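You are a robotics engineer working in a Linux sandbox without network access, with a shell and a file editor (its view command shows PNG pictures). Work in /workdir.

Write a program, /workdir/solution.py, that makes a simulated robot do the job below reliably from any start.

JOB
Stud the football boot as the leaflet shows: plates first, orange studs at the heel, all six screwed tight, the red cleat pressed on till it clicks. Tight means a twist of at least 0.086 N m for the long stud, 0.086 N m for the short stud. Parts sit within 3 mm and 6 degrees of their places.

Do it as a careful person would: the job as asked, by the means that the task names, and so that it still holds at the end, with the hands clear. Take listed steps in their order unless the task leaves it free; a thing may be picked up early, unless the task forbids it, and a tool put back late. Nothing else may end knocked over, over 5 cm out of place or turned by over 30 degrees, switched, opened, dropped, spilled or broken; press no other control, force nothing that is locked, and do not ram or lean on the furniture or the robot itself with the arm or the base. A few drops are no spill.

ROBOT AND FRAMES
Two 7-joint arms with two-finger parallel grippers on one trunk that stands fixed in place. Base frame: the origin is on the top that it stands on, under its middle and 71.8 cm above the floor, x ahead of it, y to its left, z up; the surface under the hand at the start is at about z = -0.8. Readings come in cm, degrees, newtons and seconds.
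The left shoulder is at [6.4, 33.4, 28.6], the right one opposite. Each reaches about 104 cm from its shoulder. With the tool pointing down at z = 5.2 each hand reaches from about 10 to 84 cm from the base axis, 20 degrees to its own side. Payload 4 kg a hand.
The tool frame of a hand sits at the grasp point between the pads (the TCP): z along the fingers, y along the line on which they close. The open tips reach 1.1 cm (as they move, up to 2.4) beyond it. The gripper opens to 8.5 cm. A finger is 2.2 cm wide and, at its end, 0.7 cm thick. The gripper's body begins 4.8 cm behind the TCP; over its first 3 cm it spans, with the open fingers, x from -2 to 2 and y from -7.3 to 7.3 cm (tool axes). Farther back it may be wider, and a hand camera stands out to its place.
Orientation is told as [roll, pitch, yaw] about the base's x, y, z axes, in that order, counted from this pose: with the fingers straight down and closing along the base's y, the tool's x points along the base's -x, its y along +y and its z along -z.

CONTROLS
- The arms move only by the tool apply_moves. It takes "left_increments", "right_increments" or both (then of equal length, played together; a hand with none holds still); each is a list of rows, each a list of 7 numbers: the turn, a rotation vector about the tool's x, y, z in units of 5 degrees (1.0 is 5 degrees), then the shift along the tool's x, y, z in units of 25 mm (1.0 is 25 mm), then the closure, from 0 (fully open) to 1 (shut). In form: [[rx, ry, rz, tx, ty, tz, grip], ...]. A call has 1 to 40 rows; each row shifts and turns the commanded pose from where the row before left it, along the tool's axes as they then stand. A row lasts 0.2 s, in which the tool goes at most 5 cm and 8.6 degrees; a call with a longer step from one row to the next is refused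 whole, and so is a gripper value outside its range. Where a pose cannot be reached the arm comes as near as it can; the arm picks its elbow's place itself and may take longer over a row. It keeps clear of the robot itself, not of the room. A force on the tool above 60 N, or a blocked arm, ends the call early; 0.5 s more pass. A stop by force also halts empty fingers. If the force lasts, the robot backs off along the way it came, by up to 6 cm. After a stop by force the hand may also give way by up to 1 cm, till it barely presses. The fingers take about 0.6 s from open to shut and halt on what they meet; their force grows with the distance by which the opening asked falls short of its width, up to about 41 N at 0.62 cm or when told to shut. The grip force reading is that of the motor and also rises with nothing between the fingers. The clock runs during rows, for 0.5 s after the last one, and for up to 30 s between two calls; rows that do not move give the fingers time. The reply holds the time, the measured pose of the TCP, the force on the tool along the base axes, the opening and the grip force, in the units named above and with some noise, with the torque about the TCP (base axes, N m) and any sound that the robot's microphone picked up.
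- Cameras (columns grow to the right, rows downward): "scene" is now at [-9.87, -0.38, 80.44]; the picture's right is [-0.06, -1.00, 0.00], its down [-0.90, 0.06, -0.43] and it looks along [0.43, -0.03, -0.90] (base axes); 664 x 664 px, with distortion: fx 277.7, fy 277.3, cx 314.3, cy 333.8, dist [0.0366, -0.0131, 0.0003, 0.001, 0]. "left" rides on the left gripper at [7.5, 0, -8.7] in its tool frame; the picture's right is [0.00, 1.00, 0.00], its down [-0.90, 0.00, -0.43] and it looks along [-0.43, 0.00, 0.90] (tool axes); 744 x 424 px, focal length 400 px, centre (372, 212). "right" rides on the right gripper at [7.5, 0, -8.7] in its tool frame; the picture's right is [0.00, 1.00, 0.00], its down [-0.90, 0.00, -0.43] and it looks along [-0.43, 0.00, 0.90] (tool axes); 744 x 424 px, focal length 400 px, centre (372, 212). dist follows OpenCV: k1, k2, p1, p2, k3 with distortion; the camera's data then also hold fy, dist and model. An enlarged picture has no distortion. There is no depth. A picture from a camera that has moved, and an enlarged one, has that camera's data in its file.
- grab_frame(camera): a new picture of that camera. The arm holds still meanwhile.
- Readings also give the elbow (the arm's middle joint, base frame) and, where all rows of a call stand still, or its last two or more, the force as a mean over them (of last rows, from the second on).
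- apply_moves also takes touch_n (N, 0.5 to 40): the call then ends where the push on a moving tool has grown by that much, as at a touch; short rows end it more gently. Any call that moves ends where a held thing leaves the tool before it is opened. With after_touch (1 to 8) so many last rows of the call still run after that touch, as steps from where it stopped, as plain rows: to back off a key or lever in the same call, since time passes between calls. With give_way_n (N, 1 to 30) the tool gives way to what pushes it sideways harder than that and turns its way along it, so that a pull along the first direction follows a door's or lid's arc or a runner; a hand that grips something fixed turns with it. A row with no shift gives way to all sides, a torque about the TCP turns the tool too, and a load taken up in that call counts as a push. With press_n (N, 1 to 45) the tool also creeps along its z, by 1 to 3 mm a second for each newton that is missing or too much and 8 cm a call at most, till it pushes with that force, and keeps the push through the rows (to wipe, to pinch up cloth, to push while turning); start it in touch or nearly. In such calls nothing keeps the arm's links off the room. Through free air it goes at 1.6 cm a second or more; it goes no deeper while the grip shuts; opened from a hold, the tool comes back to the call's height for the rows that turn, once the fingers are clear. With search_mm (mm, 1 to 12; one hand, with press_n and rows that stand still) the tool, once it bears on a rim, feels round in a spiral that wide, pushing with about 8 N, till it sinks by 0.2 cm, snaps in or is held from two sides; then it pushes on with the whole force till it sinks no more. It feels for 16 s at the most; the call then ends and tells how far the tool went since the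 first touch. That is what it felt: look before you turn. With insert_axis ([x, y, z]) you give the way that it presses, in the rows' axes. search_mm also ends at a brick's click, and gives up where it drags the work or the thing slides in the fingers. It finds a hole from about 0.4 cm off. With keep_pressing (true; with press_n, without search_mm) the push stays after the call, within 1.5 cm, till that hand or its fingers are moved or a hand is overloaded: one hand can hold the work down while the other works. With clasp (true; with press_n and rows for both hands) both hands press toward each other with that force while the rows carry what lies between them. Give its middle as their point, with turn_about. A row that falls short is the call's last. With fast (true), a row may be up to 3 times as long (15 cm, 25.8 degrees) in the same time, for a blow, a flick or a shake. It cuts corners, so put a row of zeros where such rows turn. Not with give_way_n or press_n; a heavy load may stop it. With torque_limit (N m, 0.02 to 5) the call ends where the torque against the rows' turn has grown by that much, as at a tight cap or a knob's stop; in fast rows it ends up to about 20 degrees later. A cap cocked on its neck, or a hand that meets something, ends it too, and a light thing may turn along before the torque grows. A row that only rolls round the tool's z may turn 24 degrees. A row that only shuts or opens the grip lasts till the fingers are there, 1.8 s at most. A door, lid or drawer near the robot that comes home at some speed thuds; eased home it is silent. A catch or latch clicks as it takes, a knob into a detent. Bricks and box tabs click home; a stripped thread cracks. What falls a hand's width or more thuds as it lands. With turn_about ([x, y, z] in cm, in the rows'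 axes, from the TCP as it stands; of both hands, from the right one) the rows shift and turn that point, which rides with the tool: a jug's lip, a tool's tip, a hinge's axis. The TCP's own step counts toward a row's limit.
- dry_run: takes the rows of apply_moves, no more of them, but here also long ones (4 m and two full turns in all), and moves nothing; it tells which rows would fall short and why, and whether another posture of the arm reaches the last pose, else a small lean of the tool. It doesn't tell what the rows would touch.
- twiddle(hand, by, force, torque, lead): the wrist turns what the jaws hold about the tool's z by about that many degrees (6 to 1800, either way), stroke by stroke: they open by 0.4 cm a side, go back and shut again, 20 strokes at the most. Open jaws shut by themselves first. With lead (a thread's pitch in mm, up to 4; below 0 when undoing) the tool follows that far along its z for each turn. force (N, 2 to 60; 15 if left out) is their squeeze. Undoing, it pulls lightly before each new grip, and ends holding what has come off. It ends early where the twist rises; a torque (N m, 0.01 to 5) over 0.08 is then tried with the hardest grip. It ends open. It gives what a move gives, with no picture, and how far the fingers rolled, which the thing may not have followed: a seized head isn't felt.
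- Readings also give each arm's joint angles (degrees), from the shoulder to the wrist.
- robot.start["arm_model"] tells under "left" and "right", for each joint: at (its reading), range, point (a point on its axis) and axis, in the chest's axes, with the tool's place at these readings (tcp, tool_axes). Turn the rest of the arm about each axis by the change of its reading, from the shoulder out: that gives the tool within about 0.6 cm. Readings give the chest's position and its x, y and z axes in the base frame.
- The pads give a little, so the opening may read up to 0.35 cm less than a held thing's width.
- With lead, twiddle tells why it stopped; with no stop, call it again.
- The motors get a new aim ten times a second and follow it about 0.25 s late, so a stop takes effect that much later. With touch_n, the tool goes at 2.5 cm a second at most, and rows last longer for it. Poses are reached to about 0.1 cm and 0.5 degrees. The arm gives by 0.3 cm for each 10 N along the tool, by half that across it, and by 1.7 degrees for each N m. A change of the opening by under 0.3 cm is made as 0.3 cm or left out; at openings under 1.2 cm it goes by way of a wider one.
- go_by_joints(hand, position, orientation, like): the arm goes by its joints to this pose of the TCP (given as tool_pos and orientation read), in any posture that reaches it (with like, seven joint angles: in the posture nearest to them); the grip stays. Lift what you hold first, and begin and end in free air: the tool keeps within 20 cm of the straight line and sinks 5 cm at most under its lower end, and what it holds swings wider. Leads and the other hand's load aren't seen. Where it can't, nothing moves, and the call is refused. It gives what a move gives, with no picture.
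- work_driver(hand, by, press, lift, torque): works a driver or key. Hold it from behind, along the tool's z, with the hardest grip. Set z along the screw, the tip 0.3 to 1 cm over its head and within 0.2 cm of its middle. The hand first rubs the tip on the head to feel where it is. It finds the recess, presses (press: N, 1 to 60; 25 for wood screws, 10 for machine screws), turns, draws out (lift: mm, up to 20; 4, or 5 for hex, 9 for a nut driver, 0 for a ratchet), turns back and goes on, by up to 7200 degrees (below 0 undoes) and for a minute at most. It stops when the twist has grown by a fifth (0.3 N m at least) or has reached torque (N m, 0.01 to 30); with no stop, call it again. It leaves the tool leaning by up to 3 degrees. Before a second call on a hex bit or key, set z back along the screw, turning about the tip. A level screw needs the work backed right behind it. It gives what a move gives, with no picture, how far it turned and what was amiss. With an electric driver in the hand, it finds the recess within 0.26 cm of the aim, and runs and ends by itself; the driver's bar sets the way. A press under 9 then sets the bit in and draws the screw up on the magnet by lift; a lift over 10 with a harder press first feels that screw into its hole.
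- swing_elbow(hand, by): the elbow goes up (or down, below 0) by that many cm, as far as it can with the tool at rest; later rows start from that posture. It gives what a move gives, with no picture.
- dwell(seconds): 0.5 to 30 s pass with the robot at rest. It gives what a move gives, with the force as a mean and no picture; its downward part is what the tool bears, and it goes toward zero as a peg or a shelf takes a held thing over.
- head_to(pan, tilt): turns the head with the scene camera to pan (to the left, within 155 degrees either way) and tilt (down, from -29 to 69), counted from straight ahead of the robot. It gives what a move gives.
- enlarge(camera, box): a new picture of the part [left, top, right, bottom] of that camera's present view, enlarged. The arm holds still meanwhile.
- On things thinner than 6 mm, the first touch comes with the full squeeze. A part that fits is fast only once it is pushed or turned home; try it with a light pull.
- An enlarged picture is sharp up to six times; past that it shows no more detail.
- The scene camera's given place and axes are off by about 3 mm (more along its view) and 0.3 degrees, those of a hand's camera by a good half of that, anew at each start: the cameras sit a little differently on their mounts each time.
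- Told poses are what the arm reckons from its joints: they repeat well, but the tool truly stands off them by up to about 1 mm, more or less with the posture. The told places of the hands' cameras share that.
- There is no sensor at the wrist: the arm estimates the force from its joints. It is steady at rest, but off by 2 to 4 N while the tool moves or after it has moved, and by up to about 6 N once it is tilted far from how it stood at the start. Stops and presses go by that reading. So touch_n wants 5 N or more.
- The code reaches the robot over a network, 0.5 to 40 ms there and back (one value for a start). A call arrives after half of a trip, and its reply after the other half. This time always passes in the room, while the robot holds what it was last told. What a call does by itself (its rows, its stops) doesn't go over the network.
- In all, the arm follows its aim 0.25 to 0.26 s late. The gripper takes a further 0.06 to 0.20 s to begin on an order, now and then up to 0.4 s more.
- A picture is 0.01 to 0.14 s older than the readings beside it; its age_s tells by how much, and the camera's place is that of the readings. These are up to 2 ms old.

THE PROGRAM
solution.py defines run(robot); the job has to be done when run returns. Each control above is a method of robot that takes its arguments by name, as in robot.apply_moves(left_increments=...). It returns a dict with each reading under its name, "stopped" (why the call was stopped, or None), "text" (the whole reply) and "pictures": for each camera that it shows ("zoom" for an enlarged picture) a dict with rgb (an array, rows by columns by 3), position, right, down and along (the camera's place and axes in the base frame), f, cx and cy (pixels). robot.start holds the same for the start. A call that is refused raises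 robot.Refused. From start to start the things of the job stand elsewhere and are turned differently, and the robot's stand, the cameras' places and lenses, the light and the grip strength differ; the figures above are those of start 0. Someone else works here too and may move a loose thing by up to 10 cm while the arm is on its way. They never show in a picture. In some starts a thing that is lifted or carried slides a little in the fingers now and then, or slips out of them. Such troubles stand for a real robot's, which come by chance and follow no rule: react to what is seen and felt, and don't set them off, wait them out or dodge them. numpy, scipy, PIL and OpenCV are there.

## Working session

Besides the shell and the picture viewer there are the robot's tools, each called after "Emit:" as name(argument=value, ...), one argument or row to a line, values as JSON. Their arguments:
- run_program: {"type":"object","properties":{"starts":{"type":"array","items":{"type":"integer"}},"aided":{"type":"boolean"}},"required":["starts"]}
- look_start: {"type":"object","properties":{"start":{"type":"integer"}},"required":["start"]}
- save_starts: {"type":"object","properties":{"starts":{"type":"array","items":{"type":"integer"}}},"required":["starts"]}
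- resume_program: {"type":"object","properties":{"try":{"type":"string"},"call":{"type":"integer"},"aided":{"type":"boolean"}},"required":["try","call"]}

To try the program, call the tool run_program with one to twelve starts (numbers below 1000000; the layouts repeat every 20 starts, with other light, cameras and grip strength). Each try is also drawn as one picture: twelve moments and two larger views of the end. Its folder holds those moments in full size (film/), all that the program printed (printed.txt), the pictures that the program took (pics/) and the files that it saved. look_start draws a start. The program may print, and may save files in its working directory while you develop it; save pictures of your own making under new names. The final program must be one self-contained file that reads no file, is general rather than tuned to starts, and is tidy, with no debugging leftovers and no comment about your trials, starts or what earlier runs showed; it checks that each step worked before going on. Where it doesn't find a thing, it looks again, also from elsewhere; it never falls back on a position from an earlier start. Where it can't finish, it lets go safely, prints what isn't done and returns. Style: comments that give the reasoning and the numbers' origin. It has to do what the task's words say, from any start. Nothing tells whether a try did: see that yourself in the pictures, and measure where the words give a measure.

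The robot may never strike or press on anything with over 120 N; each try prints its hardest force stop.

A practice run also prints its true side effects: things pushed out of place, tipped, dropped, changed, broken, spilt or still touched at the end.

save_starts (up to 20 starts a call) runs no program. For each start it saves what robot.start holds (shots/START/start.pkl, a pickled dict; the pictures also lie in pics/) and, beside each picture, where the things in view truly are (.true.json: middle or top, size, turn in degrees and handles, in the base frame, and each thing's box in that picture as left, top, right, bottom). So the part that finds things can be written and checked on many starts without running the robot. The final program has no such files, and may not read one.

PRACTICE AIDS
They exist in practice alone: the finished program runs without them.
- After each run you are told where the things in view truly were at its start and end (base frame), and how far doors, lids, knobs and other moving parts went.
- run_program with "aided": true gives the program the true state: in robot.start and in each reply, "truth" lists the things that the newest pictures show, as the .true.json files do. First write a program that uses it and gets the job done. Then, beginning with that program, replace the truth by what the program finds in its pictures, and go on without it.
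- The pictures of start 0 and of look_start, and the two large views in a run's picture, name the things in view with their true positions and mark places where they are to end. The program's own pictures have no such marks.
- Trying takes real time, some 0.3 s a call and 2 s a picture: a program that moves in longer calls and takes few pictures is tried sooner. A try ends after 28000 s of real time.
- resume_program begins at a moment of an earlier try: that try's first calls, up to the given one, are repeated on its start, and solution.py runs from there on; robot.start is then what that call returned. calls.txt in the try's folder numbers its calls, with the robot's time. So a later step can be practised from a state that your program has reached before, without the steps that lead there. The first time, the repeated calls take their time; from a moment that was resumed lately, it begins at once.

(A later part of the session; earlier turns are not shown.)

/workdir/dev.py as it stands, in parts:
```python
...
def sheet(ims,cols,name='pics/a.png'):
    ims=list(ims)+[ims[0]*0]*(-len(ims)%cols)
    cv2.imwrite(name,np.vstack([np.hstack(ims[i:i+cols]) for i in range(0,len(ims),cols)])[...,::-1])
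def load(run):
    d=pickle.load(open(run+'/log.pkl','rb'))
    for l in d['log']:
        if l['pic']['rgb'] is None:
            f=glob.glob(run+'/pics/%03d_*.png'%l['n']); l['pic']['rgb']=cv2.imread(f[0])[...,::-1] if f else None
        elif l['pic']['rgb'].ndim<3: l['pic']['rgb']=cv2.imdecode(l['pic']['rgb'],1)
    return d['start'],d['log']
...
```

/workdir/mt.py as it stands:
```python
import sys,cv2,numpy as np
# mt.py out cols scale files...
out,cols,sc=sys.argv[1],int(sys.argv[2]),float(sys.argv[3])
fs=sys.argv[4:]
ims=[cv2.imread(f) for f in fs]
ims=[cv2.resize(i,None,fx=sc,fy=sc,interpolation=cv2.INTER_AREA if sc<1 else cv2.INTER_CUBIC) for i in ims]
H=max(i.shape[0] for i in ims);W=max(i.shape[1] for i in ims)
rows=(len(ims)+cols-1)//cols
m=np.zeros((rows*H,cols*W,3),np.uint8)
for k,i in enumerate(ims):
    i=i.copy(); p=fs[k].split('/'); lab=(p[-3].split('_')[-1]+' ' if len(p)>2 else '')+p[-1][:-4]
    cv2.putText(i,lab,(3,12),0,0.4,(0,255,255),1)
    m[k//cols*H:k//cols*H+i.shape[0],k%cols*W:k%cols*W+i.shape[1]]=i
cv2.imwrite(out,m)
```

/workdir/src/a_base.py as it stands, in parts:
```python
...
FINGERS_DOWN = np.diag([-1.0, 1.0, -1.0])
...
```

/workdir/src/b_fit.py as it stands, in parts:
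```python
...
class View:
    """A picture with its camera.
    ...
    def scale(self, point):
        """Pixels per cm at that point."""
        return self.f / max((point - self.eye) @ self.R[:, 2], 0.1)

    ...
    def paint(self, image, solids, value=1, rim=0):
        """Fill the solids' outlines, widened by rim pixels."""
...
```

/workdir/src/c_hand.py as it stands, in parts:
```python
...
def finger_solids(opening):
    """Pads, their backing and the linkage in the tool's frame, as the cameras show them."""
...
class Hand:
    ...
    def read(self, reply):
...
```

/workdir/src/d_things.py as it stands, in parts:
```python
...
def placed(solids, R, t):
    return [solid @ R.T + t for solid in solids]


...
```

```bash
cd /workdir && for r in 0 3; do grep -v " find \|loose\|as far as the arm can: row 1'" runs/015_start$r/notes.txt | sed -n '10,$p' | cut -c1-210; echo; done
```

```text
47 98s pin [ 24.77 1.56 14.05 266.88] [ 0.25 0.13 0. -0. ] [0.79]
50 104s pin [ 24.57 1.33 14.05 266.84] [-0.2 -0.23 -0. -0.04] [0.71]
50 104s cal left [ 24.6 1.6 14.05 266.94 -0.1 -0.03 0.08 -0.33 -0.1 -0.05] [0.72 0.73 0.79 0.75]
50 104s head error [-0.64 0.34 0. ] [173.23 169.85 161.35] [([197.41, 194.4 , 180.05], dtype=float32), ([211.91, 200.45, 181.92], dtype=float32)]
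50 104s SITE green plate
59 131s green plate [22.16 27.29 1.68] 0.0 0.8 0.88
59 131s head shift [-0.07 0.17 -0. ]
59 131s grasp right [22.16 27.29 4. ] [-0. -0. -1.] [-0.09 1. -0. ] 19.87 1.8 {'lean': 0, 'straight': True, 't': ([0. , 0. , 2.87]), 'worth': 20} ((1.8331165027089453), (2.9031164926854425)) False
61 133s TEXT ['right hand out of reach, approached as far as the arm can: row 15 (row 15: the arm would meet the other arm; short by 0.7 cm and 7.0 degrees)']
63 141s TEXT ['right hand out of reach, approached as far as the arm can: row 1 (row 1: the arm would meet the other arm; short by 2.5 cm and 0.0 degrees)']
63 141s REFUSED go_by_joints it found no way there; nothing moved
64 141s TEXT ['right hand out of reach, approached as far as the arm can: row 1 (row 1: the arm would meet the other arm; short by 0.6 cm and 3.0 degrees)']
66 143s TEXT ['right hand out of reach, approached as far as the arm can: row 1 (row 1: the arm would meet the other arm; short by 2.5 cm and 0.0 degrees)']
66 144s REFUSED go_by_joints it found no way there; nothing moved
67 144s TEXT ['right hand out of reach, approached as far as the arm can: row 1 (row 1: the arm would meet the other arm; short by 0.6 cm and 3.0 degrees)']
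67 144s TROUBLE the right hand did not get to [22.2 27.3 33. ]
68 144s TEXT ['right hand out of reach, approached as far as the arm can: row 1 (row 1: the arm would meet the other arm; short by 2.5 cm and 0.0 degrees)']
84 184s green plate [22.18 27.27 1.74] 0.0 0.67 0.88
84 184s head shift [-0.04 0.17 0. ]
84 184s grasp right [22.18 27.27 4.06] [-0. 0. -1.] [-0.09 1. 0. ] 19.87 1.8 {'lean': 0, 'straight': True, 't': ([0. , 0. , 2.87]), 'worth': 20} ((1.891896744178745), (2.961896738837148)) False
86 186s TEXT ['right hand out of reach, approached as far as the arm can: row 14 (row 14: the arm would meet the other arm; short by 0.4 cm and 4.0 degrees)']
87 192s TEXT ['right hand out of reach, approached as far as the arm can: row 1 (row 1: the arm would meet the other arm; short by 2.5 cm and 0.0 degrees)']
87 193s REFUSED go_by_joints it found no way there; nothing moved
89 196s TEXT ['right hand out of reach, approached as far as the arm can: row 2 (row 2: the arm would meet the other arm; short by 0.4 cm and 0.0 degrees)']
91 198s TEXT ['right hand out of reach, approached as far as the arm can: row 1 (row 1: the arm would meet the other arm; short by 2.5 cm and 0.0 degrees)']
91 199s REFUSED go_by_joints it found no way there; nothing moved
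92 199s TEXT ['right hand out of reach, approached as far as the arm can: row 1 (row 1: the arm would meet the other arm; short by 0.6 cm and 2.0 degrees)']
94 202s near [22.19 27.25 1.78] [ 0.01 -0.02 0.04] 0.67 0.92
102 212s closed [0.03 0.04 0.03] 0.8 [-0.04 -0.04 2.9 ]
107 220s in hand [ 0.11 0.01 -0.01] 4.15 0.91 0.89 0.8
107 220s pin [ 24.66 1.55 14.05 266.45] [ 0.04 -0.13 0. -0.24] [0.75]
112 226s settled [0. 0. 1.43]
115 232s touch True [ 0.05 0.09 -0.07] [-1. 2.1 0.9]
117 235s SITE blue plate
127 252s blue plate [32.16 28.11 1.66] 0.0 0.85 0.92
127 252s head shift [0.13 0.16 0. ]
127 252s grasp left [32.16 28.11 3.98] [-0. -0. -1.] [ 0.09 -1. 0. ] 18.12 1.8 {'lean': 0, 'straight': True, 't': ([0. , 0. , 2.87]), 'worth': 20} ((1.8061433962682047), (2.9560048134459365)) False
131 261s near [32.16 28.11 1.66] [ 0. 0. -0.] 0.84 0.92
139 270s closed [-0.05 -0.02 0. ] 0.8 [-0. -0.05 2.87]
143 276s in hand [-0.05 -0. 0.07] 0.85 0.94 0.89 0.8
143 276s pin [ 24.57 1.62 14.05 266.93] [-0.04 -0.08 0. 0.26] [0.84]
148 282s settled [-0.03 0. 1.46]
149 285s touch False [ 0.03 0.02 -0.32] [-1. 1.8 2.4]
149 285s TROUBLE the blue plate did not go on

49 100s pin [ 20.46 5.68 14.36 267.69] [ 0.16 0.03 -0. 0.09] [0.67]
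52 105s pin [ 20.26 5.6 14.36 267.63] [-0.21 -0.08 -0. -0.06] [0.7]
52 105s cal left [ 20.38 5.76 14.36 267.63 -0.05 -0. -0.14 -0.1 -0.2 0.06] [0.74 0.74 0.8 0.79]
52 105s head error [ 0.31 -0.05 0. ] [152.09 150.87 147.15] [([171.11, 166.52, 154.89], dtype=float32), ([159.35, 155.44, 149.42], dtype=float32)]
52 105s SITE green plate
60 122s green plate [18.19 30.72 1.93] 0.0 0.9 0.88
60 122s head shift [0.24 0.19 0. ]
60 122s grasp right [18.22 29.63 3.96] [-0.01 0.5 -0.87] [-0.02 0.87 0.5 ] 9.51 1.8 {'lean': 30, 'straight': False, 't': ([1.08, 0. , 2.58]), 'worth': (11.766666666666666), 'rest': 0, 'set_lean': (30.0), 'drop'
60 122s TROUBLE the fingers cannot get at the green plate
69 143s green plate [18.2 30.73 1.91] 0.0 0.91 0.88
69 143s head shift [0.24 0.19 0. ]
69 143s grasp right [18.23 29.65 3.93] [-0.01 0.5 -0.87] [-0.02 0.87 0.5 ] 9.49 1.8 {'lean': 30, 'straight': False, 't': ([1.08, 0. , 2.58]), 'worth': (11.766666666666666), 'rest': 0, 'set_lean': (30.0), 'drop'
69 143s TROUBLE the fingers cannot get at the green plate
69 143s SITE blue plate
78 165s TEXT ['right hand out of reach, approached as far as the arm can: row 3 (row 3: the arm would meet the other arm; short by 0.5 cm and 7.0 degrees)']
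82 180s blue plate [28.22 31.04 1.89] 0.0 0.88 0.93
82 180s head shift [0.41 0.16 0. ]
82 180s grasp right [28.23 30.69 4.03] [-0. 0.17 -0.98] [-0.03 0.98 0.17] 11.97 1.8 {'lean': 10, 'straight': False, 't': ([0.35, 0. , 2.69]), 'worth': (12.233333333333334), 'rest': 0, 'set_lean': (10.0), 'drop'
82 180s TROUBLE the fingers cannot get at the blue plate
90 200s TEXT ['right hand out of reach, approached as far as the arm can: row 3 (row 3: the arm would meet the other arm; short by 0.5 cm and 7.0 degrees)']
94 216s blue plate [28.23 31. 1.96] 0.0 0.86 0.93
94 216s head shift [0.42 0.14 0. ]
94 216s grasp right [28.24 30.65 4.1 ] [-0. 0.17 -0.98] [-0.03 0.98 0.17] 11.97 1.8 {'lean': 10, 'straight': False, 't': ([0.35, 0. , 2.69]), 'worth': (12.233333333333334), 'rest': 0, 'set_lean': (10.0), 'drop'
94 216s TROUBLE the fingers cannot get at the blue plate
94 216s SITE black plate
103 236s black plate [23.44 22.89 1.89] 0.0 0.85 0.84
103 236s grasp right [23.44 22.89 4.21] [ 0. -0. -1.] [-0.03 1. -0. ] 15.41 1.8 {'lean': 0, 'straight': True, 't': ([0. , 0. , 2.87]), 'worth': 20} ((1.7330026425760778), (0.16585034026958567)) False
107 244s near [23.45 22.88 1.92] [ 0.01 -0.01 0.03] 0.84 0.88
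114 252s closed [ 0.01 -0.01 0.02] 0.79 [-0. -0.01 2.89]
119 257s in hand [0.04 0. 0.03] 4.54 0.97 0.9 0.79
119 257s pin [ 20.44 5.8 14.36 267.77] [ 0.05 0.02 -0. -0.05] [0.88]
125 263s settled [-0.08 0.04 1.49]
129 271s touch True [-0.08 0.06 -0.08] [ 1.1 -0.8 1.2]
131 273s SITE red cleat
141 288s [((1.88), 1), ((1.88), 1), ((1.53), 179), ((1.53), 179)]
141 288s red cleat [ 33.79 -20.54 0.89] 0.0 0.81 0.96
141 288s head shift [-0.15 -0.17 0. ]
141 288s grasp right [ 33.79 -20.54 2.66] [-0. -0. -1.] [-0.87 0.49 0. ] 19.49 3.16 {'lean': 0, 'straight': True, 't': ([0. , 0. , 2.57]), 'worth': 20} ((0.1817988583271436), (2.2446275435368612)) False
145 297s near [ 33.8 -20.54 0.92] [0.01 0. 0.03] 0.76 0.94
153 306s closed [ 0.05 0.05 -0. ] 2.21 [ 0.02 -0.06 2.57]
157 314s in hand [ 0.03 0.02 -0.1 ] 1.08 0.79 0.82 2.21
157 314s pin [ 20.45 5.8 14.36 267.48] [ 0.06 0.03 -0. -0.18] [0.85]
158 316s settled [-0.01 0.01 0.95]
160 320s touch True [0.02 0.01 0.21] [ 1.8 -0.9 -0.3]
161 320s TEXT ['the right tool went since the first touch: [0.03, -0.07, -0.13]', 'heard: snap', 'stopped in row 3 (right hand): it sank and bears again, or is held from two sides; the commanded pose is now the
161 328s search [ 0.05 -0.03 0.08] [ 1.4 1.2 -2.9]
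169 338s height 0.12
170 339s SITE first long stud on the black plate
```

```bash
cd /workdir && awk '($1>=16&&$1<=19)||($1>=37&&$1<=40)||$1==61||($1>=112&&$1<=116)||($1>=148&&$1<=151)' runs/015_start0/trace.txt | cut -c1-190; awk '($1>=125&&$1<=130)||($1>=158&&$1<=169)' runs/015_start3/trace.txt | cut -c1-190; grep -h "60 N" runs/015_start*/trace.txt | cut -c1-200; grep -h "loose" runs/015_start3/notes.txt | tail -3 | cut -c1-400; cat runs/015_start3/calls.txt | grep -i stop | head
```

```text
16 41.2 apply r 13 {'touch_n': 7.0} [24.88,5.54,16.54] [-0.1,0.0,175.4] F [-0.6,1.6,3.2] g 0.0 0.0 q [56,26,-10,102,6,53,-74] footb [24.5,0.4,7.2] y-93.0 t0 ['stopped in row 5 (right hand): 
17 42.4 apply r 3  [24.96,5.5,21.41] [-0.1,0.1,175.4] F [0.4,1.3,-2.7] g 0.0 0.0 q [56,22,-11,98,5,61,-73] footb [24.5,0.4,7.2] y-93.0 t0 
18 43.9 apply r 2  [24.96,5.51,21.4] [-0.1,0.1,175.4] F [0.3,1.3,-2.5] g 8.53 0.0 q [56,22,-11,98,5,61,-73] footb [24.5,0.4,7.2] y-93.0 t0 
19 44.9 apply r 2  [24.9,5.47,23.99] [-0.1,0.1,175.4] F [1.6,1.7,-2.5] g 8.53 0.1 q [56,20,-11,95,4,65,-72] footb [24.5,0.4,7.2] y-93.0 t0 
37 80.8 apply l 22 {'touch_n': 7.0} [25.2,5.07,16.42] [0.1,0.0,175.3] F [-0.9,1.2,1.9] g 0.0 31.6 q [64,15,11,119,-4,46,-46] footb [24.5,0.4,7.2] y-93.0 t0 ['touch']
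38 82.0 apply l 15 {'touch_n': 7.0} [25.22,5.13,16.42] [0.0,-0.1,175.3] F [-0.4,0.8,1.2] g 0.0 31.3 q [64,15,11,119,-4,46,-46] footb [24.5,0.4,7.2] y-93.0 t0 ['touch']
39 83.1 apply l 3  [25.15,5.17,21.41] [0.1,-0.1,175.3] F [0.0,-0.8,-1.0] g 0.0 31.2 q [65,10,11,114,-2,56,-48] footb [24.5,0.4,7.2] y-93.0 t0 
40 84.6 apply l 2  [25.16,5.17,21.39] [0.0,-0.1,175.3] F [0.1,-0.7,-1.0] g 8.48 0.1 q [65,10,11,114,-2,56,-48] footb [24.5,0.4,7.2] y-93.0 t0 
61 139.8 apply r 17  [23.48,26.87,33.0] [0.2,-0.2,-99.2] F [-0.2,1.0,-1.3] g 1.76 0.1 q [63,58,-73,24,61,113,-7] green [22.2,27.3,1.7] y-85.0 t0 ['right hand out of reach,approached as far a
112 225.8 apply r 2  [24.04,-8.31,18.37] [0.1,-3.5,-93.7] F [-0.6,1.1,-0.7] g 0.8 41.1 q [41,12,-17,119,7,52,24] green [24.0,-8.4,16.0] y-94.0 t4 
113 228.6 apply r 14 {'touch_n': 7.0} [24.04,-8.29,17.18] [0.1,-3.1,-93.5] F [-0.3,2.9,1.1] g 0.8 40.8 q [41,14,-17,120,7,50,24] green [24.1,-8.4,14.8] y-93.0 t3 ['touch']
114 230.6 apply r 7 {'touch_n': 7.0} [24.06,-8.27,16.89] [0.2,-3.0,-93.5] F [-1.2,1.4,-0.2] g 0.8 40.4 q [41,14,-17,121,7,49,24] green [24.1,-8.4,14.6] y-93.0 t2 ['touch']
115 232.1 apply r 4 {'touch_n': 7.0} [24.09,-8.22,16.87] [0.2,-3.0,-93.5] F [-1.0,2.1,0.9] g 0.8 40.8 q [41,14,-17,121,7,49,24] green [24.1,-8.3,14.5] y-93.0 t1 ['touch']
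116 234.0 apply r 2  [24.07,-8.22,17.1] [0.2,-3.0,-93.5] F [-0.8,1.8,0.7] g 1.48 0.1 q [41,14,-17,120,7,49,24] green [24.1,-8.3,14.7] y-93.0 t0 
148 281.8 apply l 2  [24.3,-2.88,18.45] [-0.1,-0.8,86.7] F [0.4,0.7,-0.8] g 0.8 40.7 q [49,22,-19,104,9,55,21] blue  [24.3,-2.8,16.2] y-93.0 t1 
149 285.1 apply l 14 {'touch_n': 7.0} [24.36,-2.86,16.67] [-0.1,-0.8,86.6] F [-1.0,1.8,2.4] g 0.8 40.3 q [50,24,-18,106,10,52,21] blue  [24.4,-2.8,14.4] y-93.0 t0 
150 286.3 apply l 3  [24.31,-2.82,19.44] [0.0,-0.8,86.7] F [-0.1,1.5,-1.4] g 0.8 40.7 q [49,22,-19,103,9,57,22] blue  [24.3,-2.7,17.2] y-93.0 t0 
125 263.3 apply r 2  [20.66,13.61,18.76] [-0.1,-4.0,-92.4] F [1.1,0.7,-0.6] g 0.79 39.7 q [59,35,-23,83,15,68,3] black [20.6,13.5,16.4] y-92.0 t4 
126 266.2 apply r 14 {'touch_n': 7.0} [20.67,13.56,17.32] [-0.1,-4.0,-92.4] F [2.5,0.4,-0.6] g 0.79 40.0 q [59,36,-23,85,15,66,2] black [20.6,13.4,15.0] y-92.0 t4 ['touch']
127 267.9 apply r 7 {'touch_n': 7.0} [20.68,13.6,17.25] [-0.1,-3.9,-92.4] F [1.7,-0.6,0.1] g 0.79 39.8 q [59,36,-23,85,15,66,2] black [20.6,13.5,15.0] y-92.0 t4 ['touch']
128 269.2 apply r 7 {'touch_n': 7.0} [20.68,13.6,17.2] [-0.1,-3.9,-92.4] F [0.9,-0.2,1.6] g 0.79 39.8 q [59,36,-23,85,15,66,2] black [20.6,13.5,14.9] y-92.0 t3 ['touch']
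129 270.7 apply r 6 {'touch_n': 7.0} [20.66,13.63,17.19] [-0.1,-3.9,-92.4] F [1.1,-0.8,1.2] g 0.79 39.4 q [59,36,-23,85,15,66,2] black [20.6,13.5,14.9] y-92.0 t3 ['touch']
130 271.8 apply r 2  [20.71,13.63,17.3] [-0.1,-3.8,-92.4] F [0.0,-0.6,8.4] g 1.49 0.1 q [59,36,-23,85,15,66,2] black [20.6,13.5,14.8] y-92.0 t0 
158 316.0 apply r 5  [20.35,5.83,17.78] [-0.1,1.0,177.3] F [1.9,-0.3,-1.2] g 2.21 40.3 q [65,23,-7,104,4,53,-77] centr [20.4,5.8,16.1] y130.0 t1 
159 318.3 apply r 11 {'touch_n': 7.0} [20.38,5.83,17.04] [-0.2,1.0,177.3] F [2.2,-1.2,-0.3] g 2.21 40.0 q [65,23,-7,105,5,52,-77] centr [20.4,5.8,15.3] y130.0 t1 ['touch']
160 319.9 apply r 9 {'touch_n': 7.0} [20.38,5.83,17.04] [-0.2,1.0,177.3] F [1.8,-0.9,-0.3] g 2.21 39.6 q [65,23,-7,105,5,52,-77] centr [20.4,5.8,15.3] y130.0 t1 ['touch']
161 327.6 apply r 3 {'press_n': 25,'search_mm': 3} [20.41,5.79,16.91] [-1.2,0.2,177.1] F [1.4,1.2,-2.9] g 2.21 40.1 q [64,23,-7,106,4,50,-76] centr [20.4,5.8,15.2] y129.0 t0 ['the right tool
162 328.7 apply r 2  [20.42,5.78,17.0] [-1.2,0.2,177.1] F [1.7,0.3,-1.1] g 2.81 0.0 q [64,23,-7,106,4,50,-76] centr [20.4,5.8,15.2] y129.0 t0 
163 329.8 apply r 3  [20.44,5.76,21.02] [-1.3,0.2,177.1] F [1.9,-0.2,-2.6] g 2.81 0.0 q [64,20,-8,102,3,57,-75] centr [20.4,5.8,15.2] y129.0 t0 
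164 330.8 apply r 2  [20.43,5.77,21.73] [-1.3,0.2,177.1] F [2.0,-0.1,-1.2] g 2.81 0.0 q [63,19,-8,101,3,59,-75] centr [20.4,5.8,15.2] y129.0 t0 
165 331.7 apply r 2  [20.42,5.79,21.71] [-0.2,0.2,177.7] F [2.3,0.0,-1.1] g 2.81 0.0 q [64,20,-8,100,3,60,-75] centr [20.4,5.8,15.2] y129.0 t0 
166 332.8 apply r 2  [20.42,5.78,21.71] [-0.2,0.2,177.7] F [2.4,0.1,-1.0] g 0.0 32.4 q [64,20,-8,100,3,60,-75] centr [20.4,5.8,15.2] y129.0 t0 
167 333.7 apply r 2  [20.45,5.73,19.18] [-0.2,0.2,177.7] F [0.9,-1.0,0.9] g 0.0 32.2 q [64,22,-8,103,4,56,-75] centr [20.4,5.8,15.2] y129.0 t0 
168 336.0 apply r 12 {'touch_n': 7.0} [20.48,5.74,18.45] [-0.2,0.2,177.7] F [1.0,0.0,1.5] g 0.0 30.2 q [64,22,-8,104,4,54,-75] centr [20.4,5.8,15.2] y129.0 t0 ['touch']
169 337.5 apply r 11 {'touch_n': 7.0} [20.48,5.74,18.45] [-0.2,0.2,177.7] F [1.0,0.4,1.4] g 0.0 29.8 q [64,22,-8,104,4,54,-75] centr [20.4,5.8,15.2] y129.0 t0 ['touch']
15 39.7 apply r 22 {'touch_n': 7.0} [24.9,5.56,16.57] [0.1,0.0,175.3] F [1.7,1.1,1.4] g 0.0 0.1 q [56,26,-10,102,6,53,-74] footb [24.5,0.4,7.2] y-93.0 t0 ['stopped in row 20 (right hand): the force on
16 41.2 apply r 13 {'touch_n': 7.0} [24.88,5.54,16.54] [-0.1,0.0,175.4] F [-0.6,1.6,3.2] g 0.0 0.0 q [56,26,-10,102,6,53,-74] footb [24.5,0.4,7.2] y-93.0 t0 ['stopped in row 5 (right hand): the force 
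17 42.1 apply r 22 {'touch_n': 7.0} [20.66,10.08,16.67] [-0.1,0.0,177.1] F [1.7,1.9,2.1] g 0.0 31.8 q [62,29,-14,97,8,55,-81] footb [20.4,4.6,7.4] y-92.0 t0 ['stopped in row 19 (right hand): the force
39 82.5 apply l 22 {'touch_n': 7.0} [20.66,9.27,16.69] [-0.1,-0.2,176.2] F [1.1,-1.2,-0.6] g 0.0 28.9 q [45,9,-14,127,3,44,-58] footb [20.4,4.6,7.4] y-92.0 t0 ['stopped in row 16 (left hand): the forc
201 393s TROUBLE no loose long stud is to be seen
206 396s loose [('long ', 21.3, -30.0, 0.6), ('long ', 30.0, -14.6, 0.6), ('long ', 45.7, -53.5, 0.0), ('long ', 43.8, -53.9, 0.0), ('short', 29.9, -29.7, 0.6), ('short', 21.0, -14.4, 0.6), ('short', 22.8, -24.7, 0.6), ('short', 25.6, -19.8, 0.6), ('green', 17.8, 30.4, 1.8), ('blue ', 27.6, 30.8, 1.8), ('short', 39.7, 30.3, 0.0), ('short', 45.0, 28.8, 0.0), ('short', 52.9, 26.3, 0.0)]
233 444s TROUBLE no loose long stud is to be seen
```

```bash
cd /workdir && ls runs/015_start3/film; python mt.py pics/a.png 2 0.7 runs/015_start3/film/0[47]_*.png
```

```text
00_0s.png
01_16s.png
02_43s.png
03_63s.png
04_92s.png
05_120s.png
06_163s.png
07_200s.png
08_260s.png
09_307s.png
10_385s.png
11_447s.png
```

View /workdir/pics/a.png

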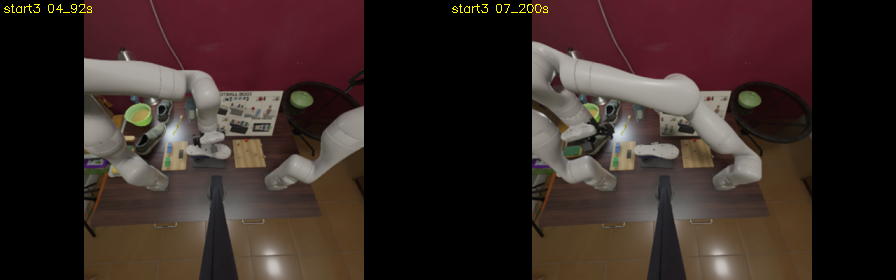

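```bash
cd /workdir && grep -v " find \|loose\|as far as the arm can: row 1'" runs/015_start3/notes.txt | awk '$1>=170&&$1<200' | cut -c1-200; grep -o "stopped in row.*" runs/006_start0/printed.txt | head -1; cat > t15.py <<'E'
exec(open('dev.py').read())
ims=[]
for r in('0','3'):
    s,L=load('runs/015_start'+r)
    for l in L:
        if l['tag'].startswith('hover') or (l['tag']=='measure long stud' and l['n']<181):
            v=View(l['pic']);im=v.rgb.copy();h=l['cam'];rd=l['read'];p=np.array(rd[h+'_tool_pos']);R=Rotation.from_euler('xyz',rd[h+'_orientation'],True).as_matrix()@FINGERS_DOWN;g=rd[h+'_finger_gap']
            m=v.paint(np.zeros_like(v.free),placed(finger_solids(g),R,p-1.3*(g/8.5)**3*R[:,2]),1,.1*v.scale(p))
            im[cv2.Canny(m*255,50,100)>0]=(255,0,255);ims.append(cv2.resize(im,None,fx=.75,fy=.75,interpolation=cv2.INTER_AREA))
sheet(ims,2)
E
python t15.py
```

```text
170 339s SITE first long stud on the black plate
stopped in row 8 (right hand): the force on the tool changed by as much as was asked; the commanded pose now lies on the row's line, as far along as the tool got ["stopped in row 8 (right hand): the force on the tool changed by as much as was asked; the commanded pose now lies on the row's line, as far along as the tool got"]
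```

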